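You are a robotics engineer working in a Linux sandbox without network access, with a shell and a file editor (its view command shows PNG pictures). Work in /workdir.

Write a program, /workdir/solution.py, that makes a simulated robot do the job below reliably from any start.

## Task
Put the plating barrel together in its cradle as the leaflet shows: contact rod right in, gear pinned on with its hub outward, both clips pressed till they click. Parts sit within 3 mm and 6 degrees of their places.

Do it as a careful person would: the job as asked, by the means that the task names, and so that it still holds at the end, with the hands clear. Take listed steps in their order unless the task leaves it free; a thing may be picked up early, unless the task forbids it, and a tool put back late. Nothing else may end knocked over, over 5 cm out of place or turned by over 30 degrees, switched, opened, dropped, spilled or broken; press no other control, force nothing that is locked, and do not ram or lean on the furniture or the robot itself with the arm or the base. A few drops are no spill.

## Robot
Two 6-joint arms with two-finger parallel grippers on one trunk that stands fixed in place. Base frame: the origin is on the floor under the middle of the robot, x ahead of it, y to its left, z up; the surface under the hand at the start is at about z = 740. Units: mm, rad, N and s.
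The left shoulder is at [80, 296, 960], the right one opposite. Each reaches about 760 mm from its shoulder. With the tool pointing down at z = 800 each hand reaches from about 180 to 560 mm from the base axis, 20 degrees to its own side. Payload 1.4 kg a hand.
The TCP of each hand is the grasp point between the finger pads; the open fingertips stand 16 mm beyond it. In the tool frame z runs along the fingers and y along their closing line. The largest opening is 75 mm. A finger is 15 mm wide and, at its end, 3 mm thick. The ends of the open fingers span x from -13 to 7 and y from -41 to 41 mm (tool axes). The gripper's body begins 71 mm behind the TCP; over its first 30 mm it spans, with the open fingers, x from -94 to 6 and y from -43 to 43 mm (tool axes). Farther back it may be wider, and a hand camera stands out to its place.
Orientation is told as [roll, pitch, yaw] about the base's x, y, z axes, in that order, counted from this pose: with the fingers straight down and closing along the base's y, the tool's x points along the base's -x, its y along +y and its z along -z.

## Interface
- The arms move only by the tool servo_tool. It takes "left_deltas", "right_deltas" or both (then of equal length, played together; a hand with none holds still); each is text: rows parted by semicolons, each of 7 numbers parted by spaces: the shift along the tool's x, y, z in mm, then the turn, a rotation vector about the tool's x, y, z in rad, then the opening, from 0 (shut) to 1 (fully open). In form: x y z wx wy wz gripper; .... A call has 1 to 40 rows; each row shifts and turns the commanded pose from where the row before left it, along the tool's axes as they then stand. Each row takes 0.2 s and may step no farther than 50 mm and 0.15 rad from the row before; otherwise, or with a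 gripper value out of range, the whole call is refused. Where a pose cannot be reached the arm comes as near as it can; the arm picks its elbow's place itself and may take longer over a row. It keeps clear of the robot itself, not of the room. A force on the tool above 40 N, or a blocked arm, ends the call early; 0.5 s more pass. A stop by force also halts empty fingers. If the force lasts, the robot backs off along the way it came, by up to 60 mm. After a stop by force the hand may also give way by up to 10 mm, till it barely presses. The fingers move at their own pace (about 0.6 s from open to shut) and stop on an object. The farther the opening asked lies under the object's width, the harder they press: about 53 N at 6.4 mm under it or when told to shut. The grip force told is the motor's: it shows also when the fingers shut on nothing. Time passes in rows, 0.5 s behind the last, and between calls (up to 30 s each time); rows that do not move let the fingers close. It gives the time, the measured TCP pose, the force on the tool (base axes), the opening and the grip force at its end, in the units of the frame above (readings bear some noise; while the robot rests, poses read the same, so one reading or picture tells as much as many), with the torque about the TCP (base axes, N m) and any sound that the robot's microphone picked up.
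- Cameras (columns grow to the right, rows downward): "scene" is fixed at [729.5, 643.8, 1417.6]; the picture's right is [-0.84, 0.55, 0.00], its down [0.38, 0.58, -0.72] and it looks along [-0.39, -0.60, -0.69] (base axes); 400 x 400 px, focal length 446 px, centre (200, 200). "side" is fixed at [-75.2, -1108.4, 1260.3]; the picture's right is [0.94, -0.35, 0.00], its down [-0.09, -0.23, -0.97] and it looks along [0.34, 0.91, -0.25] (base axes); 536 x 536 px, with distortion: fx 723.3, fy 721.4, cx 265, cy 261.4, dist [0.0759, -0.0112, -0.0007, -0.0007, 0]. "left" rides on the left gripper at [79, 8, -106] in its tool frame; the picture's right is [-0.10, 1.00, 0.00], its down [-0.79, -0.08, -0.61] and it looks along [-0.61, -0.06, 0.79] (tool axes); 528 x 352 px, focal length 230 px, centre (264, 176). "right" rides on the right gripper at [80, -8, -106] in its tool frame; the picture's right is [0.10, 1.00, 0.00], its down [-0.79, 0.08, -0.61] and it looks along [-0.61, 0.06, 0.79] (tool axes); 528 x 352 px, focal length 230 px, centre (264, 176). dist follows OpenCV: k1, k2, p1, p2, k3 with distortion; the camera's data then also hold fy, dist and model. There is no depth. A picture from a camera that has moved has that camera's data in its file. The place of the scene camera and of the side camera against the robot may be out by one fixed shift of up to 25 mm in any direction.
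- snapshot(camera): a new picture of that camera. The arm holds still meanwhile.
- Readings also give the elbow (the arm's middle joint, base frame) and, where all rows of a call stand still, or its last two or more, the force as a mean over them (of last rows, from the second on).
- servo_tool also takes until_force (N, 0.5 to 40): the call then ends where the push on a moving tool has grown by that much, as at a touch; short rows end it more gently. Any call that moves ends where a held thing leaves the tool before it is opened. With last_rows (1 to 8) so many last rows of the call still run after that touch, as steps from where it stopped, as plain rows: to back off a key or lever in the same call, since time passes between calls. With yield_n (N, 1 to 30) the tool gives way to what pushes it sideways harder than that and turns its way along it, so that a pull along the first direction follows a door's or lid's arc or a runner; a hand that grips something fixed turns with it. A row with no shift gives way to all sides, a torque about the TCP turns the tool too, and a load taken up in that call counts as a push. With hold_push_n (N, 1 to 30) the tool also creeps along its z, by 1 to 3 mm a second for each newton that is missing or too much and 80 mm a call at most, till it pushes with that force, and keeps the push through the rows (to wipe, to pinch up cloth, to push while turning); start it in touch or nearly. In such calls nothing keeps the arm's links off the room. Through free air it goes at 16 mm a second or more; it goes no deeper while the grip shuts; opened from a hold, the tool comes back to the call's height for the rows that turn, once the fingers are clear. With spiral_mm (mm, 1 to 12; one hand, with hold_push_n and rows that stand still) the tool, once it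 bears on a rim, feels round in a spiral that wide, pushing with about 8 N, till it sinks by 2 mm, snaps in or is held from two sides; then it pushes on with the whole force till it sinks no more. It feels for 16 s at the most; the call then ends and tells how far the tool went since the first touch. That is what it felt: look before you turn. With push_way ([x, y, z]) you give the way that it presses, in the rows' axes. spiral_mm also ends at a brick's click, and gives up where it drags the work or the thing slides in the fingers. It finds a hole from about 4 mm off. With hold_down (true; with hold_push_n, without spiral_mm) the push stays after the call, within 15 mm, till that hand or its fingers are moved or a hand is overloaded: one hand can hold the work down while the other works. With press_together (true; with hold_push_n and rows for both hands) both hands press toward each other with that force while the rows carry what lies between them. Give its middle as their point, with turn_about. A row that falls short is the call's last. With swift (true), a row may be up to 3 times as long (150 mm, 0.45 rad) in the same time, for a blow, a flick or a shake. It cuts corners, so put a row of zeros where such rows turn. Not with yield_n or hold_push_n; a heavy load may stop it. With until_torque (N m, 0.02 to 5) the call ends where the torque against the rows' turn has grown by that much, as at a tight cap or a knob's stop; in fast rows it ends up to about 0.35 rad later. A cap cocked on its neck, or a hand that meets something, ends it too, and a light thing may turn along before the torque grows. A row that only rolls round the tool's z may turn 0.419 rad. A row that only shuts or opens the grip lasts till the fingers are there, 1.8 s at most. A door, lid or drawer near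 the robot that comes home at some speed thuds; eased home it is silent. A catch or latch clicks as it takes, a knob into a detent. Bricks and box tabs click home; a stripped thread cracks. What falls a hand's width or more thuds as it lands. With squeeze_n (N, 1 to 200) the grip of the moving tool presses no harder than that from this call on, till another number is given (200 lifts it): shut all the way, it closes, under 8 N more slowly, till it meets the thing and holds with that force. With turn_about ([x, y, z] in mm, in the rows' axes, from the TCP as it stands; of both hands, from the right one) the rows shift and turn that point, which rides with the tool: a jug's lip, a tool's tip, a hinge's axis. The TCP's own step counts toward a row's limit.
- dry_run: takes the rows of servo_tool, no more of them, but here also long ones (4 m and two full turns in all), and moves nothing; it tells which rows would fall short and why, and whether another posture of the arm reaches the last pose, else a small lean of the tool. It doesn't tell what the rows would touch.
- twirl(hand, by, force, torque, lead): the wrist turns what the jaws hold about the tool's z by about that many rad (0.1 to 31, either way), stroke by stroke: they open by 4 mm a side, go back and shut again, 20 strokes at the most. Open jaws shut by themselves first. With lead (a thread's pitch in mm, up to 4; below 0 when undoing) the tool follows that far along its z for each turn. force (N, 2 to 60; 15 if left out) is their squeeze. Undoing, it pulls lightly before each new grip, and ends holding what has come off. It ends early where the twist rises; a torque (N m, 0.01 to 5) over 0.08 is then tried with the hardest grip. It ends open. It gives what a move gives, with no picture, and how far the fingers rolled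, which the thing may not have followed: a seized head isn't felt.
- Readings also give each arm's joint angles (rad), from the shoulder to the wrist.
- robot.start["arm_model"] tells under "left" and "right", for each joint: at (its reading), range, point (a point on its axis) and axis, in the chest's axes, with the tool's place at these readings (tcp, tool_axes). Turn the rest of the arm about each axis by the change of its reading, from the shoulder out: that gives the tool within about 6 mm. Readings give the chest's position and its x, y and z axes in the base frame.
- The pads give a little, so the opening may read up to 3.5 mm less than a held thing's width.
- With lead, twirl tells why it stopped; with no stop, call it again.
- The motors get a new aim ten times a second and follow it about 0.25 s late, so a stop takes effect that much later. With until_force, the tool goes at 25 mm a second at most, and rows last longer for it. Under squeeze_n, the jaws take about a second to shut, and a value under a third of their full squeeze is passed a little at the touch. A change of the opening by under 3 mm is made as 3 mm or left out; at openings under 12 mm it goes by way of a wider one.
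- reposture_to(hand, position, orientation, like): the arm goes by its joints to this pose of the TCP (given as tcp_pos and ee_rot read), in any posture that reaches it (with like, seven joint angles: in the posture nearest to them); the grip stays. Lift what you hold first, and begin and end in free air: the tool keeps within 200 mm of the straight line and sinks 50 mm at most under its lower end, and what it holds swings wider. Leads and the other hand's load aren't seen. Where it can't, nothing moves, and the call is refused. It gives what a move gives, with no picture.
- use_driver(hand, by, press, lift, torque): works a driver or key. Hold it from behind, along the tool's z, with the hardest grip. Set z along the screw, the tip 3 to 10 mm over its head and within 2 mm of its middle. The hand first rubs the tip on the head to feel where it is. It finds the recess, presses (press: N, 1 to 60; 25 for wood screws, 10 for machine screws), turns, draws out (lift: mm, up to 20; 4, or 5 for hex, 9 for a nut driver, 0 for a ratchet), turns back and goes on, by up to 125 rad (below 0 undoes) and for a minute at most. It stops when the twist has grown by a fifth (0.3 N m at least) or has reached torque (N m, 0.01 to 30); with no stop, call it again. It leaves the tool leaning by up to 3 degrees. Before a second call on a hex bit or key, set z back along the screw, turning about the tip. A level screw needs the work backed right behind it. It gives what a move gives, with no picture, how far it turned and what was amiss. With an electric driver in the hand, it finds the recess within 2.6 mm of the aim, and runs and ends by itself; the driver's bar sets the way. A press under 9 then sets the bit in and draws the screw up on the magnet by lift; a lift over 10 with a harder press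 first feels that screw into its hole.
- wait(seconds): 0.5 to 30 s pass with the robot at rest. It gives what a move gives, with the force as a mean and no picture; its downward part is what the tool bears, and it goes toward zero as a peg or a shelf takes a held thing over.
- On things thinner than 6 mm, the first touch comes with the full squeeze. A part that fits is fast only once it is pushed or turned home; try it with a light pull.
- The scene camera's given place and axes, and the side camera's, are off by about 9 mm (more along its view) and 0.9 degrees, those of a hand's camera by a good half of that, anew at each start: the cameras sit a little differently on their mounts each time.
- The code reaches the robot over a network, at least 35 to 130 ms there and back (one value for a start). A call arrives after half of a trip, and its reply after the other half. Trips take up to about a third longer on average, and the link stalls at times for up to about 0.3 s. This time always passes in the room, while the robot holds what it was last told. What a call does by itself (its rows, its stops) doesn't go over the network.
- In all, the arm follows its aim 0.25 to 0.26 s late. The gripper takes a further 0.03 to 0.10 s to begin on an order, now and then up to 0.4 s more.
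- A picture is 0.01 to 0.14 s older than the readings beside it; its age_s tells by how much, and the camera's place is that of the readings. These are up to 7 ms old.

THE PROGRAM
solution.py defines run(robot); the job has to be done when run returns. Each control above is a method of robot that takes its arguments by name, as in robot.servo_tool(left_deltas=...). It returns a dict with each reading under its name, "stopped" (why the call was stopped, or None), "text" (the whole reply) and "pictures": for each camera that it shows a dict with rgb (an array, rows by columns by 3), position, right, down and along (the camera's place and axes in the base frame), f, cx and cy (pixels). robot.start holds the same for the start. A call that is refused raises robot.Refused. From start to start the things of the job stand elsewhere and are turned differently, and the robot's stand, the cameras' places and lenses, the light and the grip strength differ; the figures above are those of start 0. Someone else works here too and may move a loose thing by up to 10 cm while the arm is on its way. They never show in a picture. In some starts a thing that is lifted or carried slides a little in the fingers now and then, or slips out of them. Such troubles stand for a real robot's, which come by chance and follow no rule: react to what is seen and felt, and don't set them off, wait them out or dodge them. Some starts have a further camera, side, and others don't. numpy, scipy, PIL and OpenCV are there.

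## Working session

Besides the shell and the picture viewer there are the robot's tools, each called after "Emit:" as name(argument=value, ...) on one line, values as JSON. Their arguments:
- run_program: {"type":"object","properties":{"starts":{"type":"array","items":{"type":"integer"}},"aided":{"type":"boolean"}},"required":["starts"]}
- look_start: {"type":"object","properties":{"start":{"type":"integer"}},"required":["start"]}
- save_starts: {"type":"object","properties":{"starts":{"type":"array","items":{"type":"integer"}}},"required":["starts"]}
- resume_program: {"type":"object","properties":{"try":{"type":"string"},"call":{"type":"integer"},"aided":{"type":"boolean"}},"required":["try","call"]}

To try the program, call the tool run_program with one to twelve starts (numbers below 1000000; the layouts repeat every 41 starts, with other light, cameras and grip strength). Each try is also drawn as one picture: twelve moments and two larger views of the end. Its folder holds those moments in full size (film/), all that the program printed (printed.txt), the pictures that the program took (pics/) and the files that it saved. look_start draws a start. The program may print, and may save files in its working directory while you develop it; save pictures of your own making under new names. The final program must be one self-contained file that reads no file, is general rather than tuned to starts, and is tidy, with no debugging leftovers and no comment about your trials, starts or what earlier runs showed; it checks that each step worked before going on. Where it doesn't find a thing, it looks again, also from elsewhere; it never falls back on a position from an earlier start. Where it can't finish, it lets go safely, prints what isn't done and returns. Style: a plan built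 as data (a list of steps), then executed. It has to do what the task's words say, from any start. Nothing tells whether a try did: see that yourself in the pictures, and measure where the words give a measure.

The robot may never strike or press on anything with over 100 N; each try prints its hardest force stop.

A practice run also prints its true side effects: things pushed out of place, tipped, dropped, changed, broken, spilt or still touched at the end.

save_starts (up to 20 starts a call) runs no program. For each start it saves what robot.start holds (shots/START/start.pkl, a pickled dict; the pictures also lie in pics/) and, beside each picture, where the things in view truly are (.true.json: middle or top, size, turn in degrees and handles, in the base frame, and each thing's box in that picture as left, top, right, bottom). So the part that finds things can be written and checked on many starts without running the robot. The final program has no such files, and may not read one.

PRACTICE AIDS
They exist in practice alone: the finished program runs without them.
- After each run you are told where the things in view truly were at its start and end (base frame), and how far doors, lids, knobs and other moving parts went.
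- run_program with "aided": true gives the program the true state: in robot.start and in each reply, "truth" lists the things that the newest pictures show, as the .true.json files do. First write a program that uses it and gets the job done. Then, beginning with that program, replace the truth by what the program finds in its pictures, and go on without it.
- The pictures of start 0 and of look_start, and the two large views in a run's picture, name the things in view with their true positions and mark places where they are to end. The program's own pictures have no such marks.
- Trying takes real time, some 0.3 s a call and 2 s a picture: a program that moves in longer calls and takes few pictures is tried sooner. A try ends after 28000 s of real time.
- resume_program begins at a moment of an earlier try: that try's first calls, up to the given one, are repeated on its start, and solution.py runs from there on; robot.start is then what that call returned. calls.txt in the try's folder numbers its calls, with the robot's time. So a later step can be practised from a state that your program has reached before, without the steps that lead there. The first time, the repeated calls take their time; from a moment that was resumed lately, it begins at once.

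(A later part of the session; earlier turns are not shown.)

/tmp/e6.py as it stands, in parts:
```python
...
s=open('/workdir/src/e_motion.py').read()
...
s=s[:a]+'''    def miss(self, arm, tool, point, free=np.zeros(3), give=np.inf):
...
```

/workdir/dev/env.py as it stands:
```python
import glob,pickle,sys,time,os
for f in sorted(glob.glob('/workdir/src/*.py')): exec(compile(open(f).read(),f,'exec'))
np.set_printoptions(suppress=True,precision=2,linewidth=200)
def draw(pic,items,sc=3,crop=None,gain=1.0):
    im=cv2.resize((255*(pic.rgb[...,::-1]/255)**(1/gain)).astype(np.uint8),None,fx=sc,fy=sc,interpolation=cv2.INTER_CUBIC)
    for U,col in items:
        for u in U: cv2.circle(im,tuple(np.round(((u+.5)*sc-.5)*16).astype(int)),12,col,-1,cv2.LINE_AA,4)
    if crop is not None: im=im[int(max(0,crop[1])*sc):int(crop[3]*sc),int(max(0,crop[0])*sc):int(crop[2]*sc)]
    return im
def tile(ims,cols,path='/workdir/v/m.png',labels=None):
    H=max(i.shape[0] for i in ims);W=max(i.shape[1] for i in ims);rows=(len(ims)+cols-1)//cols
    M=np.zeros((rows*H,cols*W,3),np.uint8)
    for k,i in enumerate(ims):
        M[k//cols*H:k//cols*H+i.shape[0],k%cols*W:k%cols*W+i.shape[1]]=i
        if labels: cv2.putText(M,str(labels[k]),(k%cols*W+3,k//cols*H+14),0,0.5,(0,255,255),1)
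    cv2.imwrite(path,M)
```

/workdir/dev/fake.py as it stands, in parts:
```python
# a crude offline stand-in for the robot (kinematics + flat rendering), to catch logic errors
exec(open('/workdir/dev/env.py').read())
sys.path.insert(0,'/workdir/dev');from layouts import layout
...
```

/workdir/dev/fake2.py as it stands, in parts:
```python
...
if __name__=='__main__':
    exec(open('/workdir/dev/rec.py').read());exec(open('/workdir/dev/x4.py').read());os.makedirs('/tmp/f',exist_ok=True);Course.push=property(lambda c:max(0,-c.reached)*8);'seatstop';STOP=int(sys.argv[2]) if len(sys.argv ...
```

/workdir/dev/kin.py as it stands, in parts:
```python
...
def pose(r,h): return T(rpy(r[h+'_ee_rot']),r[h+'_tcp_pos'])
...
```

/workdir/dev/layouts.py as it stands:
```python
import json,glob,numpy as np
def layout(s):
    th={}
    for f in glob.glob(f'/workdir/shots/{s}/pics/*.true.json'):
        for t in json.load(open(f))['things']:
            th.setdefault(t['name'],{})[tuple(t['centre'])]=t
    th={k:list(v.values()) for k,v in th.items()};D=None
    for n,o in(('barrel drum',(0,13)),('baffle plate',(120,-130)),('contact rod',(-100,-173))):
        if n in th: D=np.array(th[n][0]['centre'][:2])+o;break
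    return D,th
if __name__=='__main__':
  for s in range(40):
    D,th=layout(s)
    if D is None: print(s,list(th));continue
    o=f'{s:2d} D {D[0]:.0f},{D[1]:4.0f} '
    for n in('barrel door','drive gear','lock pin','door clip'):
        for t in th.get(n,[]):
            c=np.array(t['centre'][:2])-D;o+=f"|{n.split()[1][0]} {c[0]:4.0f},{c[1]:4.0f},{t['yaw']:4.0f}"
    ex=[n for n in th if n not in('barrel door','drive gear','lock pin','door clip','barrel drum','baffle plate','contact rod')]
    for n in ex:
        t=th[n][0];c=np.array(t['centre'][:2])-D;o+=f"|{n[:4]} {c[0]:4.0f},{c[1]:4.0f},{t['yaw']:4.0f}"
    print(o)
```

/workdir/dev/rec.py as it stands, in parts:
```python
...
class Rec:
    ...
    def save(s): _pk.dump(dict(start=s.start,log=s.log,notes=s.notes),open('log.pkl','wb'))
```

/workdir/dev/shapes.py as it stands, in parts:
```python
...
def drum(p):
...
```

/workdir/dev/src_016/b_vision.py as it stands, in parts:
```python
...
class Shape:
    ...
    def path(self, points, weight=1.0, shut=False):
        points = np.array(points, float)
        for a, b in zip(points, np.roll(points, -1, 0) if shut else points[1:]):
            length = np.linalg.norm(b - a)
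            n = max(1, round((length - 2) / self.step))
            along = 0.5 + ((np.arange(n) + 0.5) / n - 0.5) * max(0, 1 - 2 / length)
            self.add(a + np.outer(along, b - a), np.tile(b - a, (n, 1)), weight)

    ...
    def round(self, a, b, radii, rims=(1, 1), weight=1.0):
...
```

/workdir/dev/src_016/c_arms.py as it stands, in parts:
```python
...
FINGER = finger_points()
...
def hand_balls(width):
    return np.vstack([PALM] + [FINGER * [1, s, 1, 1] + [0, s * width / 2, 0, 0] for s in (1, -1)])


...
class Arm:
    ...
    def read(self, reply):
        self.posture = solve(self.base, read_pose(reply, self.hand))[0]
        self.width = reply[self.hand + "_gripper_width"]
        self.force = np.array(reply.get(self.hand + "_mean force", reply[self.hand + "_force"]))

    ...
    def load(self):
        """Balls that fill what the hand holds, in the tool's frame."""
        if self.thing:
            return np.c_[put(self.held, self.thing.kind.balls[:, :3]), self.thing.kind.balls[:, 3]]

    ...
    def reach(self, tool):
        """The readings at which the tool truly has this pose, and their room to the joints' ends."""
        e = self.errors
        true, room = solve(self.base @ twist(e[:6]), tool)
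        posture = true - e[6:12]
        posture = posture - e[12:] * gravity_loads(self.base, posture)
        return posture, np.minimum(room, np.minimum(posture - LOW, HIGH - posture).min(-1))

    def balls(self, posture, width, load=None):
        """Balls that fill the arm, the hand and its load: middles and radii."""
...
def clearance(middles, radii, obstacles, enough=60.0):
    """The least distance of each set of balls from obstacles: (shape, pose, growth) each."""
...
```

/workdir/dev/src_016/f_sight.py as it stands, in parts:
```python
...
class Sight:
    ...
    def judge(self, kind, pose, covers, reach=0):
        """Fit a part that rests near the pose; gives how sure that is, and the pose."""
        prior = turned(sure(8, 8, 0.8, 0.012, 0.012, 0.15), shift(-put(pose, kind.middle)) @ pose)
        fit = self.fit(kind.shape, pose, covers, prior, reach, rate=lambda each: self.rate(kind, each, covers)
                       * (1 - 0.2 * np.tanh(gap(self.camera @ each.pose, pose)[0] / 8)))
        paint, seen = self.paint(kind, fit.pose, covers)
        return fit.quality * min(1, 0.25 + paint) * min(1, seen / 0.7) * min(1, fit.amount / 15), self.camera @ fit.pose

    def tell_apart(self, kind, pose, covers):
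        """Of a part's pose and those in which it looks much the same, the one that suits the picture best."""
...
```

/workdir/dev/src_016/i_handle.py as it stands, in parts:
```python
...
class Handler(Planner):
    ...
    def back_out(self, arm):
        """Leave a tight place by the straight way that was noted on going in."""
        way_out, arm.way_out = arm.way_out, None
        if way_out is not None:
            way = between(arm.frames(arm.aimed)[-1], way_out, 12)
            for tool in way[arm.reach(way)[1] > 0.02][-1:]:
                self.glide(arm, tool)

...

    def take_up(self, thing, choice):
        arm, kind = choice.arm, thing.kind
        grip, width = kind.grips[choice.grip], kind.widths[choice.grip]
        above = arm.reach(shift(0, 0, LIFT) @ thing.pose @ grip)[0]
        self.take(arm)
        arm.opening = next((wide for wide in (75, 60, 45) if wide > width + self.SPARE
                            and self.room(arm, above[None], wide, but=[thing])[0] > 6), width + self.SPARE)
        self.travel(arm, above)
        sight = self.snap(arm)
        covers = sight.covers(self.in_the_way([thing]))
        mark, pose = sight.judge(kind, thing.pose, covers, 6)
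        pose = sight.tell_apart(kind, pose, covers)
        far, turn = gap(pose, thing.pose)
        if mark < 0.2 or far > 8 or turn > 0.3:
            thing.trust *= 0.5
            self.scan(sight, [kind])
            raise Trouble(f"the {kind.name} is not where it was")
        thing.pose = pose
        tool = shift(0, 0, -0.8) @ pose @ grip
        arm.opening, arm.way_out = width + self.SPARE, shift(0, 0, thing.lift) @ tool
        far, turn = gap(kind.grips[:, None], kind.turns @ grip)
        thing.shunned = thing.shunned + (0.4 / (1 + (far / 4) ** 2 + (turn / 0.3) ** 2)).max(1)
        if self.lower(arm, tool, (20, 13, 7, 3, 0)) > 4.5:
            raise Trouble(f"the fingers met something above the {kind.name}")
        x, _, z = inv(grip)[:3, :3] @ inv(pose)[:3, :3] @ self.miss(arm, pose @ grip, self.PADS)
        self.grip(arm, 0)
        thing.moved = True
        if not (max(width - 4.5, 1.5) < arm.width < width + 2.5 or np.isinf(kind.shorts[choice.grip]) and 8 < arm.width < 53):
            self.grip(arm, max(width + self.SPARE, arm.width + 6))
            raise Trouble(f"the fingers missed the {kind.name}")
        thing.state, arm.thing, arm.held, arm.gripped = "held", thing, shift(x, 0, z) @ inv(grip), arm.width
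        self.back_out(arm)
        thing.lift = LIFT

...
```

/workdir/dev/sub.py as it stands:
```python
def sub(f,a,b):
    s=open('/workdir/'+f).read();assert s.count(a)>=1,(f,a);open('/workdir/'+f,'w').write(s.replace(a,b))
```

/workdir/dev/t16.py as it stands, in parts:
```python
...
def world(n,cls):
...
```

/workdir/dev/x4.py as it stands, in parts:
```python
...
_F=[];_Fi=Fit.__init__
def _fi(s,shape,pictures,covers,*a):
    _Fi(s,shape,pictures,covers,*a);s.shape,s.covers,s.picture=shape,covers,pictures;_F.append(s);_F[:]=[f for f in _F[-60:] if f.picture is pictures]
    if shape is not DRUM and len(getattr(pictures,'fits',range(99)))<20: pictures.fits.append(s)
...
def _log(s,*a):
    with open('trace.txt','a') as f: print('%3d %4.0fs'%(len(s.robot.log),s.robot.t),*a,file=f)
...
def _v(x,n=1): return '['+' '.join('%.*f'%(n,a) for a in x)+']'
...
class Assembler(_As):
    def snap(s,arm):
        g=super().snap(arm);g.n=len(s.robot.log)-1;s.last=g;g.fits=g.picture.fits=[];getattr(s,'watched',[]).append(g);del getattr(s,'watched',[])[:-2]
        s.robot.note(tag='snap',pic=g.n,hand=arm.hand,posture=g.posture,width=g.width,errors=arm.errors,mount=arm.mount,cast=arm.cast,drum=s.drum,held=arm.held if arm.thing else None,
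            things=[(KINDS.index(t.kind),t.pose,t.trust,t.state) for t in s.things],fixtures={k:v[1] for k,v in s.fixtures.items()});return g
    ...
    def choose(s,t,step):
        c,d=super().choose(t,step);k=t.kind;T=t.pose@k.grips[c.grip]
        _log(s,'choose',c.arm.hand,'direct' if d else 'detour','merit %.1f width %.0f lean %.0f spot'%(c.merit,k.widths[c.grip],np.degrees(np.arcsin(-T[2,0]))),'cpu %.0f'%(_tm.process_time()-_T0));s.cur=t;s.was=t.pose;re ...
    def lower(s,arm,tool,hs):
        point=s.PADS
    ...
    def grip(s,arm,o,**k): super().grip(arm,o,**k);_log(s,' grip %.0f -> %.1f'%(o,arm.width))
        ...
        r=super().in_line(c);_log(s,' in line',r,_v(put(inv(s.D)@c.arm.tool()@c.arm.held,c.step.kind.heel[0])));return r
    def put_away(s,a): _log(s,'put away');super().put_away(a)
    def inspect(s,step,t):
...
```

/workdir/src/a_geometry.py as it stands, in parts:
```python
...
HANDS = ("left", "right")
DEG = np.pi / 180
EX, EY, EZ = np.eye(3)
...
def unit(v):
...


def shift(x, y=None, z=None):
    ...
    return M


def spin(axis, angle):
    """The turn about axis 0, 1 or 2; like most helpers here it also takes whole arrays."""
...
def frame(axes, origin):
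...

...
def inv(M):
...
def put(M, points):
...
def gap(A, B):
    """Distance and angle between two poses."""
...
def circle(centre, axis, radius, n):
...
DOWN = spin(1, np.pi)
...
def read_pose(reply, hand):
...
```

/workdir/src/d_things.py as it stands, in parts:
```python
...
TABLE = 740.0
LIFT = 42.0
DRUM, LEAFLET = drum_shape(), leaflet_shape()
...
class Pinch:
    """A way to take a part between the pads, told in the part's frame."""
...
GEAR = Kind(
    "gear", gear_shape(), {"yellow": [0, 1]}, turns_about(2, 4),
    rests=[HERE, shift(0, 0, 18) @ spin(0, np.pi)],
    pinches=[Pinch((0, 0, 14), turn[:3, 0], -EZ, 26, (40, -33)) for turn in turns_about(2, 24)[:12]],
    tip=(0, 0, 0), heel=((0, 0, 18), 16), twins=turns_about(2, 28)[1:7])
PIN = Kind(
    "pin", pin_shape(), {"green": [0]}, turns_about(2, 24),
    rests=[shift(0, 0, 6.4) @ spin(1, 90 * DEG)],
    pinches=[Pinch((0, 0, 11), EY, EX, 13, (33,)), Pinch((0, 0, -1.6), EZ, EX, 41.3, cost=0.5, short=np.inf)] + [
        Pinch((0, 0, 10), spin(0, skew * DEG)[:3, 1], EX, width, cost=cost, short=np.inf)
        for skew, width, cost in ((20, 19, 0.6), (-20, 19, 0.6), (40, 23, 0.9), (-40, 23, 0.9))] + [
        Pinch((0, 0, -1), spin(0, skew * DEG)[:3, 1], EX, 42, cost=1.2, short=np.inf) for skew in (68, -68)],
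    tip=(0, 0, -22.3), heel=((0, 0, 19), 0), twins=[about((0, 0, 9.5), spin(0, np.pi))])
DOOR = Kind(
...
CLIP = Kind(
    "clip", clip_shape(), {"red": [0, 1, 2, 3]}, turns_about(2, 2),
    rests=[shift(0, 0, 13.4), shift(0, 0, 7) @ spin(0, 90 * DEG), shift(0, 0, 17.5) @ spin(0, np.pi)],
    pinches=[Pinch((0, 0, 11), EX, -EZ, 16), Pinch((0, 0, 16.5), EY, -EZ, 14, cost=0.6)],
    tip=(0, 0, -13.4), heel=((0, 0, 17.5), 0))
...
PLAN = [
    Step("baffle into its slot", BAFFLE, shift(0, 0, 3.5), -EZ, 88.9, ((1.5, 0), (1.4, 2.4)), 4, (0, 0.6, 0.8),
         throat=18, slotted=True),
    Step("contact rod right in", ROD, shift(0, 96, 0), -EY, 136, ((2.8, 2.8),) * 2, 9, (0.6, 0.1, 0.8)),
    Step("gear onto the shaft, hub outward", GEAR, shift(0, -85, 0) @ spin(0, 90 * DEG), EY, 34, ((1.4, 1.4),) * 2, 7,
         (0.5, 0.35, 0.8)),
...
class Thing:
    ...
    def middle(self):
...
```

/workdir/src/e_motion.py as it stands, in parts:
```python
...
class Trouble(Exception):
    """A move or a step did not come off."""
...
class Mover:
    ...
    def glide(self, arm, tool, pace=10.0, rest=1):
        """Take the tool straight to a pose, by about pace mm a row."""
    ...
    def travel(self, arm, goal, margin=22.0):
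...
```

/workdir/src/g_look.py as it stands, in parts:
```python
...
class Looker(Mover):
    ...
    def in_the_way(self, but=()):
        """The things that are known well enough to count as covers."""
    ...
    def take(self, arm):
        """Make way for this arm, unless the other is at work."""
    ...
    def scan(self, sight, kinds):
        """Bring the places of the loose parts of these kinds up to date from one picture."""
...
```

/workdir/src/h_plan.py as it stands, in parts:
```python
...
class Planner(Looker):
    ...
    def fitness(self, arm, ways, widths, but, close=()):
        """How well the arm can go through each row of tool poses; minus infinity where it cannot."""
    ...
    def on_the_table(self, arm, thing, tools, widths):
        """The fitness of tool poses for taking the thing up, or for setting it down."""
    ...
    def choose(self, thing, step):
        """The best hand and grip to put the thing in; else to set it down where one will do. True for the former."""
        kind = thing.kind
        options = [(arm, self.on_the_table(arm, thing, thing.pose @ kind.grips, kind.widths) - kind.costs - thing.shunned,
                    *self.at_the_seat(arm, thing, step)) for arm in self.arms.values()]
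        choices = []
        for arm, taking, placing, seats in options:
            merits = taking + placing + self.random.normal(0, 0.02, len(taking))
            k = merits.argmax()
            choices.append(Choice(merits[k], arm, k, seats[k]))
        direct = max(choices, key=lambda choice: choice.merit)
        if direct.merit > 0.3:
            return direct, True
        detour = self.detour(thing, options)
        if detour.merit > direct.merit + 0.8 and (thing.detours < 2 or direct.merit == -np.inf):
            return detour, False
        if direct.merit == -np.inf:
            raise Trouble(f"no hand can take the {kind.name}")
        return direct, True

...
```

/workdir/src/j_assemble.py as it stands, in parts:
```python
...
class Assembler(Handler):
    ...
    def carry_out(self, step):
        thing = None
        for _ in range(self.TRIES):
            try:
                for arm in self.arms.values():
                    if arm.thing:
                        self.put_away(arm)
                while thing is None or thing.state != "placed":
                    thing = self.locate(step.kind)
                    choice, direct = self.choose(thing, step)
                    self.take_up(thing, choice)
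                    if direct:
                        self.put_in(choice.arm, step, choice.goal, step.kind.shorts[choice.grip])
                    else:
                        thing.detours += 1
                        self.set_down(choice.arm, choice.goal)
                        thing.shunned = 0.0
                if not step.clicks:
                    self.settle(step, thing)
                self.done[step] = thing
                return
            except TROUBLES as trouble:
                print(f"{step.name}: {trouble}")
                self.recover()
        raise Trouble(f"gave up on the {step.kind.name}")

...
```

```bash
cd /workdir && export OMP_NUM_THREADS=1 && cat > dev/t45.py <<'E'
import sys;sys.argv=sys.argv[:1]
src=open('/workdir/dev/t16.py').read().split("if __name__")[0];exec(src)
P=world(28,Planner);t=[x for x in P.things if x.kind is PIN][0];arm=P.arms['right']
print(arm.base[:3,3]);print(P.robot.start['arm_model']['right'])
for n in (28,69,110,151):
    try: s=pickle.load(open(f'/workdir/shots/{n}/start.pkl','rb'));print(n,s['chest position'],s['arm_model']['right']['point'][0])
    except Exception as e: print(n,e)
print([ (n,np.round(pickle.load(open(f'/workdir/shots/{n}/start.pkl','rb'))['chest position'],0).tolist()) for n in range(0,40,3)])
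E
python dev/t45.py
```

```text
[  60.  -300.   960.1]
{'at': [0.49777, 0.20996, 0.0, 1.42908, 1.49557, 1.56382, 0.48642], 'range': [[-2.58309, 3.01942], [-1.53589, 2.05949], [0.0, 0.0], [0.03491, 3.05433], [-1.53589, 1.53589], [0.03491, 3.10669], [-2.05949, 2.05949]], 'point': [[60.0, -300.0, -40.9], [77.6, -290.4, 0.0], [77.6, -290.4, 0.0], [125.9, -264.2, 258.2], [344.3, -145.5, 301.4], [379.5, -126.4, 227.6], [344.8, -144.9, 192.1]], 'axis': [[0.0, 0.0, 1.0], [-0.4775, 0.8786, 0.0], [0.0, 0.0, 0.0], [-0.4775, 0.8786, 0.0], [-0.4775, 0.8786, 0.0], [-0.8786, -0.4775, -0.007], [0.0029, 0.0094, -1.0]], 'slides': [False, False, False, False, False, False, False], 'tcp': [301.2, -144.2, 60.9], 'tool_axes': [[-0.9999, -0.0114, -0.003], [-0.0115, 0.9999, 0.0094], [0.0029, 0.0094, -1.0]]}
28 [-0.0, -0.0, 960.1] [60.0, -300.0, -40.9]
69 [Errno 2] No such file or directory: '/workdir/shots/69/start.pkl'
110 [Errno 2] No such file or directory: '/workdir/shots/110/start.pkl'
151 [Errno 2] No such file or directory: '/workdir/shots/151/start.pkl'
[(0, [-0.0, -0.0, 960.0]), (3, [0.0, 0.0, 960.0]), (6, [-0.0, -0.0, 960.0]), (9, [-0.0, 0.0, 960.0]), (12, [-0.0, 0.0, 960.0]), (15, [0.0, -0.0, 960.0]), (18, [-0.0, 0.0, 960.0]), (21, [0.0, 0.0, 960.0]), (24, [-0.0, 0.0, 960.0]), (27, [-0.0, -0.0, 960.0]), (30, [-0.0, 0.0, 960.0]), (33, [-0.0, 0.0, 960.0]), (36, [-0.0, 0.0, 960.0]), (39, [0.0, 0.0, 960.0])]
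```

Emit:
save_starts(starts=[69,110,61,102])

```text
shots/69: start.pkl, pics/000_scene.true.json, pics/000_right.true.json, pics/000_left.true.json, pics/000_side.true.json
shots/110: start.pkl, pics/000_scene.true.json, pics/000_right.true.json, pics/000_left.true.json, pics/000_side.true.json
shots/61: start.pkl, pics/000_scene.true.json, pics/000_right.true.json, pics/000_left.true.json, pics/000_side.true.json
shots/102: start.pkl, pics/000_scene.true.json, pics/000_right.true.json, pics/000_left.true.json, pics/000_side.true.json
```

```bash
cd /workdir && export OMP_NUM_THREADS=1 && grep -n "linalg.norm(self.miss(course.arm" src/j_assemble.py; cat > dev/t46.py <<'E'
import sys;sys.argv=sys.argv[:1]
src=open('/workdir/dev/t16.py').read().split("if __name__")[0];exec(src)
for n in range(40):
    P=world(n,Planner);o=f'{n:2d} {P.drum[0,3]:.0f}'
    for step,thing in list(zip(PLAN,P.things))[:5]:
        seat=(P.drum@step.seat)[:2,3]
        near=[t for t in P.things if t.state=='loose' and t.kind is not step.kind and t.pose is not None and np.linalg.norm(t.middle[:2]-seat)<135 and step.kind in(GEAR,PIN)]
        best=lambda t:max((P.on_the_table(a,t,t.pose@t.kind.grips,t.kind.widths)-t.kind.costs).max() for a in P.arms.values())
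        a=[best(t) for t in near];thing.pose=P.drum@step.seat;thing.state='placed';b=[best(t) for t in near]
        for t,x,y in zip(near,a,b):
            if x-y>0.2: o+=f' | {step.kind.name}:{t.kind.name} {np.linalg.norm(t.middle[:2]-seat):.0f} {x:.1f}->{y:.1f}'
    print(o,flush=True)
E
time python dev/t46.py | grep '|'
```

```text
178:            if np.linalg.norm(self.miss(course.arm, course.tool(course.told), course.point, course.way)) > 5:
 1 495 | pin:clip 64 0.5->0.2
 2 445 | pin:clip 67 0.5->0.2
 7 445 | gear:pin 107 -0.5->-0.8
10 545 | gear:pin 95 -3.0->-3.4 | pin:clip 57 0.2->0.0
20 595 | pin:clip 58 -0.2->-0.4
24 495 | pin:clip 77 0.5->0.2/workdir/dev/t46.py:11: RuntimeWarning: invalid value encountered in scalar subtract
  if x-y>0.2: o+=f' | {step.kind.name}:{t.kind.name} {np.linalg.norm(t.middle[:2]-seat):.0f} {x:.1f}->{y:.1f}'

real	1m26.704s
user	1m25.671s
sys	0m0.746s
```

```bash
cd /workdir && export OMP_NUM_THREADS=1 && grep -n "def drum_shape" -A26 src/d_shapes.py; cat > dev/t47.py <<'E'
import sys;sys.argv=sys.argv[:1]
src=open('/workdir/dev/t16.py').read().split("if __name__")[0];exec(src)
P=world(20,Planner);t=[x for x in P.things if x.kind is PIN][0];arm=P.arms['right']
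print(put(inv(P.drum),t.pose[:3,3]),t.pose[:3,2],P.fixtures['leaflet'][1][:3,3])
for skew,w in ((0,13),(20,19),(-20,19),(40,23),(-40,23),(68,42),(-68,42),(90,41.3)):
  print(skew)
  for lean in range(18,56,6):
    L=[]
    for sign in (1,-1):
     for x,z in ((6,15.5),(3,13.5),(2,11)):
      cl=sign*spin(0,skew*DEG)[:3,1];up=frame(np.c_[np.cross(cl,EX),cl,EX],(0,0,-1 if abs(skew)>60 else 10))
      T=t.pose@up@spin(1,-lean*DEG)@shift(-x,0,-z)
      p,r=arm.reach(shift(0,0,np.array([0,15,42.]))@T)
      m,rad=arm.balls(p,w+11)
      cs={k:round(float(clearance(m,rad,[(*v,0)]).min()),1) for k,v in P.fixtures.items()}
      cs.update({x.kind.name:round(float(clearance(m,rad,[(x.kind.shape,x.pose,3)]).min()),1) for x in P.things if x is not t and x.kind is CLIP})
      cs['gearon']=round(float(clearance(m,rad,[(GEAR.shape,P.drum@PLAN[2].seat,0)]).min()),1)
      if r.min()>0.03: L.append((round(float(r.min()),2),sign,x,z,{k:v for k,v in cs.items() if v<3}))
    if L: print('  ',lean,max(L,key=lambda l:min([3]+list(l[4].values()))))
E
python dev/t47.py; python -c "
from PIL import Image
a=Image.open('shots/20/pics/000_scene.png').resize((1000,1000),3).crop((100,300,900,900));a.save('v/m.png')"
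```

```text
33:def drum_shape():
34-    """Origin on the axis, in the middle of the body; the bush points along y."""
35-    shape = Shape(4.0)
36-    section = [(-23.1, -40), (23.1, -40), (46.2, 0), (25, 36.7), (25, 52), (-25, 52), (-25, 36.7), (-46.2, 0)]
37-    for s in (-1, 1):
38-        flank = [(21, -40), (23.1, -40), (46.2, 0), (25, 36.7), (21, 36.7)]
39-        shape.solid([(s * x, y, z) for x, z in flank for y in (-73, 73)])
40-        shape.solid([(x, s * y, z) for x, z in section if z < 50 for y in (65, 73)])
41-        shape.box((s * 21, s * 25), (-73, 73), (30, 52), 0)
42-        shape.box((-25, 25), (s * 65, s * 73), (30, 52), 0)
43-    shape.box((-23, 23), (-73, 73), (-40, -37), 0)
44-    ends = [np.array([(x, y, z) for x, z in section]) for y in (-73, 73)]
45-    for end in ends:
46-        shape.path(end, shut=True)
47-    for k, edge in enumerate(zip(*ends)):
48-        shape.path(edge, 0.3 if k in (3, 6) else 1)
49-    shape.path([(-21, -65, 52), (21, -65, 52), (21, 65, 52), (-21, 65, 52)], shut=True)
50-    shape.step = 2.5
51-    shape.round((0, 73, 0), (0, 95, 0), (11, 11))
52-    shape.ring((0, 95, 0), EY, 3.5)
53-    shape.round((0, -73, 0), (0, -85, 0), (11, 11), (0, 0.5), 0.5)
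54-    shape.box((-6, 6), (-119, -85), (-6, 6))
55-    shape.ring((0, -111.5, 6), EZ, 2.5)
56-    shape.box((-48, 48), (-84, 84), (-68, -42), 0)
57-    for y in (-1, 1):
58-        shape.box((-30, 30), (y * 74, y * 84), (-45, -26), 0)
59-        for x in (-1, 1):
[  40.46 -115.59  -61.6 ] [-0.93 -0.36  0.  ] [735.  70. 740.]
0
   30 (0.05, -1, 3, 13.5, {'drum': -7.6, 'gearon': -8.7})
   36 (0.28, -1, 6, 15.5, {'drum': -8.7, 'gearon': -8.9})
   42 (0.44, -1, 3, 13.5, {'drum': -6.8, 'gearon': -8.5})
   48 (0.54, -1, 6, 15.5, {'drum': -5.9, 'gearon': -8.4})
   54 (0.63, -1, 6, 15.5, {'drum': -8.6, 'gearon': -9.1})
20
   36 (0.22, -1, 6, 15.5, {'drum': -9.3, 'gearon': -14.7})
   42 (0.38, -1, 6, 15.5, {'drum': -9.4, 'gearon': -13.2})
   48 (0.5, -1, 6, 15.5, {'drum': -6.2, 'gearon': -9.7})
   54 (0.59, -1, 6, 15.5, {'drum': -8.6, 'gearon': -8.3})
-20
   36 (0.24, -1, 6, 15.5, {'drum': -6.9, 'gearon': -9.3})
   42 (0.39, -1, 6, 15.5, {'drum': -4.2, 'gearon': -6.7})
   48 (0.51, -1, 6, 15.5, {'drum': -5.2, 'clip': -2.3, 'gearon': -5.1})
   54 (0.59, -1, 2, 11, {'drum': -5.7, 'clip': -3.0, 'gearon': -5.3})
40
   42 (0.21, -1, 6, 15.5, {'drum': -18.5, 'gearon': -11.0})
   48 (0.34, -1, 2, 11, {'drum': -21.1, 'gearon': -13.5})
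   54 (0.43, -1, 2, 11, {'drum': -23.4, 'gearon': -11.2})
-40
   36 (0.05, -1, 3, 13.5, {'drum': -4.7, 'gearon': -7.3})
   42 (0.24, -1, 6, 15.5, {'drum': -6.3, 'gearon': -4.3})
   48 (0.36, -1, 6, 15.5, {'drum': -6.3, 'gearon': -2.2})
   54 (0.46, -1, 6, 15.5, {'drum': -5.1, 'gearon': 2.2})
68
-68
90
```

View /workdir/v/m.png

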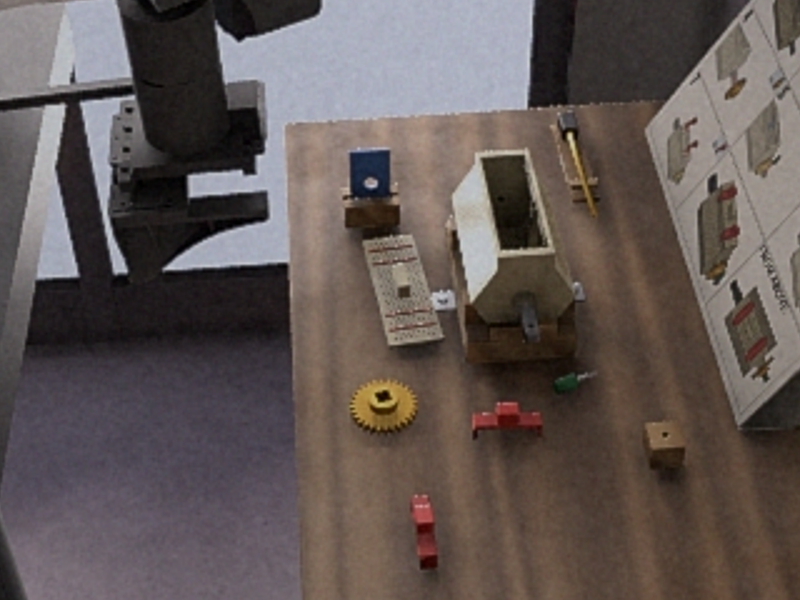

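```bash
cd /workdir && export OMP_NUM_THREADS=1 && cat > dev/t47.py <<'E'
import sys;sys.argv=sys.argv[:1]
src=open('/workdir/dev/t16.py').read().split("if __name__")[0];exec(src)
P=world(20,Planner);t=[x for x in P.things if x.kind is PIN][0];arm=P.arms['right']
for skew,w in ((-20,19),(-30,21),(-40,23),(-48,23),(-55,23)):
  print(skew)
  for lean in range(30,56,6):
    L=[]
    for sign in (1,-1):
     for x,z in ((6,15.5),(3,13.5),(2,11)):
      cl=sign*spin(0,skew*DEG)[:3,1];up=frame(np.c_[np.cross(cl,EX),cl,EX],(0,0,10))
      T=t.pose@up@spin(1,-lean*DEG)@shift(-x,0,-z)
      W=np.array([T,shift(0,0,15)@T,shift(0,0,42)@T,shift(0,0,8)@T@shift(0,0,-12),shift(0,0,20)@T@shift(0,0,-30)])
      p,r=arm.reach(W)
      m,rad=arm.balls(p,w+11)
      d=clearance(m,rad,[(DRUM,P.drum,0)]).round(1);g=clearance(m,rad,[(GEAR.shape,P.drum@PLAN[2].seat,0)]).round(1)
      c=clearance(m,rad,[(x.kind.shape,x.pose,3) for x in P.things if x.kind is CLIP]).round(1)
      h=(m[0,:,2]-rad-TABLE)
      if r.min()>0.03 and h.min()>0: L.append((round(float(r.min()),2),x,z,d.tolist(),g.tolist(),float(c.min()),round(float(h[rad>6.5].min()),1)))
    if L: print('  ',lean,max(L,key=lambda l:l[3][0]))
E
python dev/t47.py
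```

```text
-20
   36 (0.24, 6, 15.5, [-5.1, -6.9, -4.2, -3.1, -2.3], [-9.3, -4.5, 2.4, -1.6, 4.8], 13.3, 46.0)
   42 (0.39, 6, 15.5, [-3.9, -3.2, -4.2, -7.4, -0.9], [-6.7, -2.4, 3.3, -0.7, 6.4], 9.9, 30.7)
   48 (0.51, 3, 13.5, [-4.9, -5.8, -3.0, -5.1, -0.7], [-4.8, -2.0, 3.4, 0.1, 10.2], -2.7, 11.3)
-30
   36 (0.18, 3, 13.5, [-6.9, -3.9, -1.1, -6.4, 0.1], [-6.4, -4.2, 2.1, -2.0, 5.7], 13.1, 42.6)
   42 (0.33, 6, 15.5, [-3.9, -4.1, -1.5, -6.0, 0.0], [-6.3, -3.3, 3.7, 0.8, 9.6], 10.4, 30.7)
   48 (0.45, 6, 15.5, [-6.3, -5.4, -0.9, -1.7, -1.0], [-3.7, 1.0, 2.4, 1.7, 14.0], 2.0, 14.9)
-40
   36 (0.05, 3, 13.5, [-4.7, -3.9, -1.6, -4.8, 0.8], [-7.3, -5.3, 1.2, -1.1, 8.9], 13.0, 42.6)
   42 (0.24, 6, 15.5, [-5.8, -6.3, 0.6, -0.9, 0.7], [-4.3, -1.5, 2.6, 1.6, 13.2], 12.2, 30.7)
   48 (0.36, 6, 15.5, [-6.3, -3.9, 0.2, -2.5, 3.0], [-2.2, -0.9, 3.3, 5.6, 18.4], 7.6, 14.9)
-48
   42 (0.11, 6, 15.5, [-5.8, -3.8, 0.8, -0.6, 2.1], [-4.8, -1.6, 2.0, 2.7, 15.8], 10.0, 30.7)
   48 (0.26, 6, 15.5, [-6.3, -2.5, 0.0, -0.0, 6.4], [-0.8, 1.2, 1.8, 9.5, 21.7], 7.6, 14.9)
-55
   48 (0.1, 6, 15.5, [-3.9, -2.5, 2.1, -0.4, 8.4], [3.0, 3.9, 3.7, 12.5, 24.4], 3.0, 14.9)
```

```bash
cd /workdir && export OMP_NUM_THREADS=1 && cat > dev/t48.py <<'E'
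exec(open('/workdir/dev/env.py').read())
from PIL import Image
out=[]
for n in (0,69,110,61,102,8):
    s=pickle.load(open(f'/workdir/shots/{n}/start.pkl','rb'))
    for cam in ('side','scene'):
        if cam not in s['pictures']: continue
        p=s['pictures'][cam];R=np.c_[p['right'],p['down'],p['along']]
        for h in HANDS:
            T=read_pose(s,h);q=(put(T,[[20,0,-90],[79.5,0,-106.4],[0,0,0]])-p['position'])@R;px=q[:,:2]/q[:,2:]*p['f']+[p['cx'],p['cy']]
            side=abs(unit(T[:3,3]-p['position'])@T[:3,1]);r=130*p['f']/q[0,2]
            H,W=p['rgb'].shape[:2]
            if side>0.7 and 20<px[0,0]<W-20 and 20<px[0,1]<H-20:
                im=np.array(Image.fromarray(p['rgb']).transform((400,400),Image.EXTENT,(px[0,0]-r,px[0,1]-r,px[0,0]+r,px[0,1]+r),3));im=(255*(im/255.)**.55).astype(np.uint8).copy()
                for k in px[1:]: cv2.circle(im,tuple(((k-px[0]+r)*200/r).astype(int)),3,(255,0,0),-1)
                out.append(im)
print(len(out));out=(out+[out[0]*0]*6)[:6]
Image.fromarray(np.vstack([np.hstack(out[:3]),np.hstack(out[3:])])).save('v/m.png')
E
python dev/t48.py
```

```text
9
```

View /workdir/v/m.png

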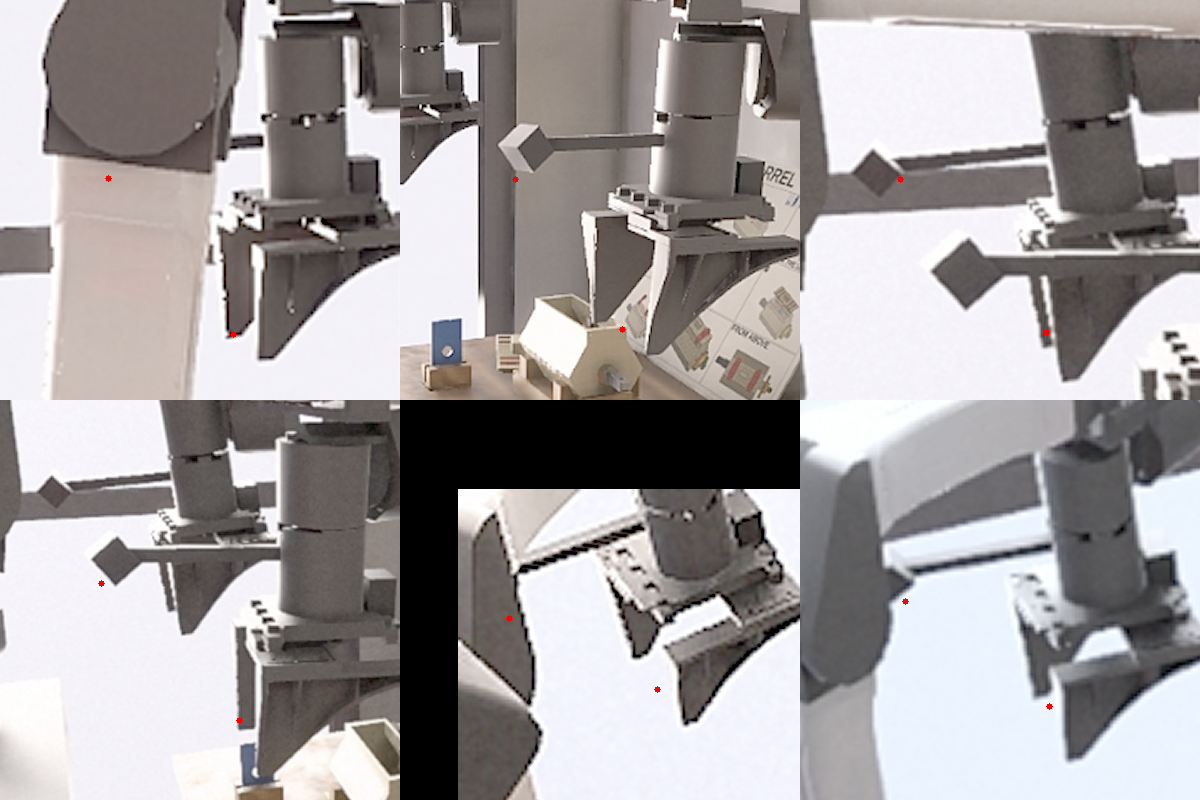

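```bash
cd /workdir && export OMP_NUM_THREADS=1 && grep -h -A4 "^.*choose" runs/016_*/trace.txt | grep -E "choose|grip 0" | awk '/choose/{w=$9} /grip 0/{print w, $NF}' | sort -n | awk '{a[$1]=a[$1]" "$2} END{for(k in a) print k":"a[k]}' | sort -n; grep -h "missed" runs/0*/trace.txt | head -3; grep -h -B1 "missed" runs/0*/trace.txt | grep "grip 0" | head; python - <<'E'
import sys;sys.path.insert(0,'dev')
from layouts import layout
for n in (28,69,110,20,61,102): D,th=layout(n);print(n,D,th.get('lock pin'))
E
```

```text
4: 2.9 3.0 3.0 3.0 3.0 3.0 3.1 3.1 3.1 3.1
6: 4.6 4.7 4.8 4.8
12: 11.0 11.1 11.2 11.2 11.2 11.2
13: 11.1 11.2 11.2 11.3 11.3 11.3 11.4 11.5 11.7
14: 12.8 12.9 13.0 13.0 13.0 13.0 13.1 13.2 13.2 13.2 13.2 13.2 13.2 13.2 13.2
16: 16.8 16.8 16.9 16.9 17.0 17.2
18: 16.9 16.9 17.0 17.1
19: 11.2 11.5
23: 19.5
26: 0.0 24.2 24.3 24.3 24.4 24.4 24.5 24.6 24.7
32: 31.1 31.2
41: 40.7
42: 21.1
50: 48.8
254  418s TROUBLE Trouble('the fingers missed the contact rod')
195  376s TROUBLE Trouble('the fingers missed the gear')
28 [495. 100.] [{'name': 'lock pin', 'centre': [750.0, -142.0, 746.0], 'size': [13.0, 13.0, 42.0], 'yaw': -143.0, 'tilt': 90, 'foot_top_z': [740.0, 753.0]}]
69 [495. 100.] [{'name': 'lock pin', 'centre': [750.0, -142.0, 746.0], 'size': [13.0, 13.0, 42.0], 'yaw': -143.0, 'tilt': 90, 'foot_top_z': [740.0, 753.0]}]
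110 [495. 100.] [{'name': 'lock pin', 'centre': [750.0, -142.0, 746.0], 'size': [13.0, 13.0, 42.0], 'yaw': -143.0, 'tilt': 90, 'foot_top_z': [740.0, 753.0]}]
20 [595.  50.] [{'name': 'lock pin', 'centre': [637.0, -65.0, 746.0], 'size': [13.0, 13.0, 42.0], 'yaw': -69.0, 'tilt': 90, 'foot_top_z': [740.0, 753.0]}]
61 [595.  50.] [{'name': 'lock pin', 'centre': [637.0, -65.0, 746.0], 'size': [13.0, 13.0, 42.0], 'yaw': -69.0, 'tilt': 90, 'foot_top_z': [740.0, 753.0]}]
102 [595.  50.] [{'name': 'lock pin', 'centre': [637.0, -65.0, 746.0], 'size': [13.0, 13.0, 42.0], 'yaw': -69.0, 'tilt': 90, 'foot_top_z': [740.0, 753.0]}]
```

```bash
cd /workdir && export OMP_NUM_THREADS=1 && cat > dev/t49.py <<'E'
import sys;sys.argv=sys.argv[:1]
src=open('/workdir/dev/t16.py').read().split("if __name__")[0];exec(src)
P=world(28,Planner);t=[x for x in P.things if x.kind is PIN][0];arm=P.arms['right']
for phi in (0,8,14,20,26,32):
  for skew,w in ((0,13),(-20,19),(-35,22)):
    rows=[];W=[]
    for ph in {phi,-phi}:
     for sign in (1,-1):
      for lean in range(-60,62,2):
       for x,z in ((6,15.5),(3,13.5),(2,11),(3,15.5),(0,15.5)):
        R=(spin(2,ph*DEG)@spin(0,skew*DEG))[:3,:3];cl=sign*R[:,1];way=R[:,0];up=frame(np.c_[np.cross(cl,way),cl,way],(0,0,13 if skew==0 else 10))
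        W.append(t.pose@up@spin(1,-lean*DEG)@shift(-x,0,-z));rows.append((ph,lean,x,z))
    W=np.array(W);p,r=arm.reach(shift(0,0,np.array([0,42.]))@W[:,None]);r=r.min(1)
    m,rad=arm.balls(p[:,0],w+9);h=m[...,2]-rad-TABLE;big=h[:,rad>6.5].min(1);fin=h[:,rad<6.5].min(1)
    ok=(big>0)&(fin>-0.5)
    for k in np.argsort(-np.where(ok,r,-9))[:1]: print(phi,skew,rows[k],'reach %.2f cam %.1f fin %.1f'%(r[k],big[k],fin[k]),p[k,0].round(2))
E
python dev/t49.py
```

```text
0 0 (0, -46, 0, 15.5) reach -0.13 cam 2.4 fin -0.1 [ 0.47  1.64 -1.33 -0.49 -0.79  1.82]
0 -20 (0, 34, 6, 15.5) reach -0.13 cam 45.6 fin -0.3 [ 0.31  1.52 -1.33 -0.59 -0.45 -0.79]
0 -35 (0, 36, 6, 15.5) reach -0.13 cam 42.7 fin 1.7 [ 0.29  1.53 -1.33 -0.73 -0.34 -0.51]
8 0 (8, -42, 3, 15.5) reach -0.13 cam 3.3 fin 0.3 [ 0.47  1.63 -1.33 -0.32 -0.74  1.81]
8 -20 (-8, 42, 6, 15.5) reach -0.13 cam 21.5 fin 2.0 [ 0.32  1.55 -1.33 -0.85 -0.51 -0.78]
8 -35 (-8, 48, 6, 15.5) reach -0.13 cam 1.8 fin 3.0 [ 0.32  1.6  -1.33 -1.12 -0.42 -0.49]
14 0 (-14, -38, 3, 15.5) reach -0.13 cam 4.1 fin 0.6 [ 0.45  1.63 -1.33 -0.68 -0.6   1.81]
14 -20 (-14, 34, 6, 15.5) reach -0.13 cam 34.6 fin 0.1 [ 0.28  1.54 -1.33 -0.84 -0.36 -0.81]
14 -35 (-14, 44, 6, 15.5) reach -0.07 cam 2.0 fin 1.3 [ 0.29  1.55 -1.21 -1.21 -0.35 -0.53]
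20 0 (20, -40, 0, 15.5) reach -0.13 cam 2.7 fin 0.3 [ 0.47  1.62 -1.33 -0.1  -0.75  1.8 ]
20 -20 (-20, 42, 6, 15.5) reach -0.13 cam 8.5 fin -0.2 [ 0.31  1.6  -1.33 -1.08 -0.45 -0.82]
20 -35 (-20, 40, 6, 15.5) reach 0.09 cam 2.0 fin -0.1 [ 0.27  1.44 -0.96 -1.38 -0.27 -0.56]
26 0 (26, -38, 3, 15.5) reach -0.13 cam 2.7 fin 0.3 [ 0.47  1.63 -1.33  0.02 -0.73  1.79]
26 -20 (-26, -42, 3, 13.5) reach -0.13 cam 11.6 fin 2.3 [ 0.07  1.61 -1.33  0.03  0.63 -0.38]
26 -35 (-26, -42, 0, 15.5) reach -0.18 cam 23.6 fin 0.2 [ 0.11  1.58 -1.33  0.09  0.48 -0.2 ]
32 0 (-32, -30, 3, 15.5) reach -0.13 cam 8.6 fin 1.0 [ 0.03  1.61 -1.33 -0.4   0.74 -0.85]
32 -20 (-32, -42, 6, 15.5) reach -0.13 cam 11.6 fin 1.0 [ 0.06  1.61 -1.33 -0.04  0.69 -0.35]
32 -35 (-32, -46, 3, 15.5) reach -0.17 cam 20.4 fin -0.1 [ 0.1   1.59 -1.33  0.09  0.54 -0.13]
```

```bash
cd /workdir && export OMP_NUM_THREADS=1 && cat > /tmp/e.py <<'E'
import sys;sys.path.insert(0,'/workdir/dev')
from sub import sub
sub('src/d_things.py','''        Pinch((0, 0, 10), spin(0, skew * DEG)[:3, 1], EX, width, cost=cost, short=np.inf)
        for skew, width, cost in ((20, 19, 0.6), (-20, 19, 0.6), (40, 23, 0.9), (-40, 23, 0.9))] + [
        Pinch((0, 0, -1), spin(0, skew * DEG)[:3, 1], EX, 42, cost=1.2, short=np.inf) for skew in (68, -68)],
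''','''        Pinch((0, 0, z), spin(0, sign * skew * DEG)[:3, 1], EX, width, cost=cost, short=np.inf) for sign in (1, -1)
        for z, skew, width, cost in ((10, 20, 19, 0.6), (10, 40, 23, 0.9), (-1, 68, 42, 1.2), (-13, 14, 7, 1), (-13, 38, 13, 1.2))],
''')
sub('src/h_plan.py','''        if direct.merit == -np.inf:
            raise Trouble(f"no hand can take the {kind.name}")
''','')
sub('src/i_handle.py','''    def take_up(self, thing, choice):
''','''    def confirm(self, arm, thing):
        """Measure a part's pose once more, with the hand that is about to come down to it."""
        kind, sight = thing.kind, self.snap(arm)
        covers = sight.covers(self.in_the_way([thing]))
        mark, pose = sight.judge(kind, thing.pose, covers, 6)
        pose = sight.tell_apart(kind, pose, covers)
        far, turn = gap(pose, thing.pose)
        if mark < 0.2 or far > 8 or turn > 0.3:
            thing.trust *= 0.5
            self.scan(sight, [kind])
            raise Trouble(f"the {kind.name} is not where it was")
        thing.pose = pose
        return pose

    def rake(self, thing):
        """Draw a part that no hand can take toward the open table with the shut fingertips, rising lest it jam."""
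        draw, count, was, balls = self.random.uniform, 9000, thing.pose, hand_balls(0)
        anchor = put(was, thing.kind.anchor)
        headings, backs = spin(2, draw(-np.pi, np.pi, count))[:, :3, 0], draw(10, 10 + 0.5 * thing.kind.size, (count, 1))
        turns = spin(2, draw(-1.2, 1.2, count)) @ spin(1, -draw(0, 1.05, count)) @ spin(2, draw(-2, 2, count)) @ DOWN
        starts = shift(anchor - backs * headings) @ turns @ shift(0, 0, -16)
        starts[:, 2, 3] += TABLE + 1.5 - (put(starts, FINGER[:, :3])[..., 2] - FINGER[:, 3]).min(1)
        ends = shift((backs + 25) * headings + 12 * EZ) @ starts
        ways = np.stack([shift(0, 0, LIFT) @ starts, starts, ends], 1)
        gains = 4 * headings @ unit(put(self.drum, (-60, -230, -68)) - anchor) - backs[:, 0] / 10
        good = (gains > -3) & (clearance(put(starts, balls[:, :3]), balls[:, 3], [(thing.kind.shape, was, 0)]) > 3)
        merits = [self.fitness(arm, ways[good], np.zeros(good.sum()), [thing], ["table"]) + gains[good] for arm in self.arms.values()]
        hand, k = np.unravel_index(np.argmax(merits), np.shape(merits))
        if merits[hand][k] > -np.inf:
            arm, way = self.arms[HANDS[hand]], ways[good][k]
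            self.take(arm)
            self.travel(arm, arm.reach(way[0])[0])
            arm.way_out, start, end = shift((self.confirm(arm, thing) - was)[:3, 3]) @ way
            self.grip(arm, 0)
            self.lower(arm, start, (20, 13, 7, 3, 0))
            arm.way_out, thing.pose = shift(0, 0, 30) @ end, shift(20 * headings[good][k]) @ thing.pose
            self.glide(arm, end, 3)
            self.back_out(arm)

    def take_up(self, thing, choice):
''')
sub('src/i_handle.py','''        sight = self.snap(arm)
        covers = sight.covers(self.in_the_way([thing]))
        mark, pose = sight.judge(kind, thing.pose, covers, 6)
        pose = sight.tell_apart(kind, pose, covers)
        far, turn = gap(pose, thing.pose)
        if mark < 0.2 or far > 8 or turn > 0.3:
            thing.trust *= 0.5
            self.scan(sight, [kind])
            raise Trouble(f"the {kind.name} is not where it was")
        thing.pose = pose
        tool =''','''        pose = self.confirm(arm, thing)
        tool =''')
sub('src/i_handle.py','''np.isinf(kind.shorts[choice.grip]) and 8 < arm.width < 53)''','''np.isinf(kind.shorts[choice.grip]) and 1.2 < arm.width < 53)''')
sub('src/j_assemble.py','''                    self.take_up(thing, choice)
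''','''                    if choice.merit == -np.inf:
                        self.rake(thing)
                        raise Trouble(f"no hand could take the {step.kind.name} where it lay")
                    self.take_up(thing, choice)
''')
sub('dev/x4.py',"    def put_away(s,a):","    def rake(s,t):\n        _log(s,'rake');s.cur=t;s.was=t.pose;super().rake(t);_log(s,'raked',_v(put(inv(s.drum),t.middle),0),[(_v(a.posture,2),_v(a.force,0)) for a in s.arms.values()])\n    def put_away(s,a):")
E
python /tmp/e.py; cat > dev/t50.py <<'E'
import sys;N=eval(sys.argv[1]);sys.argv=sys.argv[:1]
src=open('/workdir/dev/t16.py').read().split("if __name__")[0];exec(src)
print(len(PIN.grips),{w:int((PIN.widths==w).sum()) for w in set(PIN.widths)})
for n in N:
    P=world(n,Handler);t0=time.time()
    for step,thing in list(zip(PLAN,P.things))[:3]: thing.pose=P.drum@step.seat;thing.state='placed'
    t=P.things[3];c,direct=P.choose(t,PLAN[3]);T=t.pose@PIN.grips[c.grip]
    print(n,c.arm.hand if c.arm else None,'w',PIN.widths[c.grip],'lean %.0f'%np.degrees(np.arcsin(-T[2,0])),'%.1f'%c.merit,direct,'%.0fs'%(time.time()-t0),flush=True)
    if c.merit==-np.inf:
        P.take=lambda a:0;P.travel=lambda a,p:print('travel',p.round(2));P.confirm=lambda a,t:t.pose;P.grip=lambda *a:0;P.lower=lambda a,T,h:print(T.round(2),a.reach(T));P.glide=lambda a,T,p:print(T[:3,3]);P.back_out=lambda a:0
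        t0=time.time();P.rake(t);print(time.time()-t0)
E
python dev/t50.py "(20,28,25,10,9,22,7,4)"
```

```text
3516 {np.float64(7.0): 380, np.float64(41.3): 406, np.float64(42.0): 812, np.float64(13.0): 638, np.float64(19.0): 714, np.float64(23.0): 566}
20 left w 13.0 lean -84 -inf True 2s
0.8205418586730957
28 left w 13.0 lean -84 -inf True 2s
travel [ 0.11  1.33 -0.81 -1.3   0.59  1.83]
[[   0.65   -0.56    0.52  743.22]
 [  -0.74   -0.28    0.62 -169.  ]
 [  -0.2    -0.78   -0.59  754.39]
 [   0.      0.      0.      1.  ]] (array([ 0.11,  1.43, -0.84, -1.36,  0.59,  1.83]), np.float64(0.16001637215573636))
[ 727.55 -119.01  766.39]
0.30637383460998535
25 right w 13.0 lean 36 -2.2 False 3s
10 right w 42.0 lean 48 -1.6 False 2s
9 right w 23.0 lean 42 -0.2 False 2s
22 left w 13.0 lean 24 0.2 False 5s
7 right w 13.0 lean 24 0.3 True 3s
4 right w 41.3 lean 36 0.7 False 4s
```

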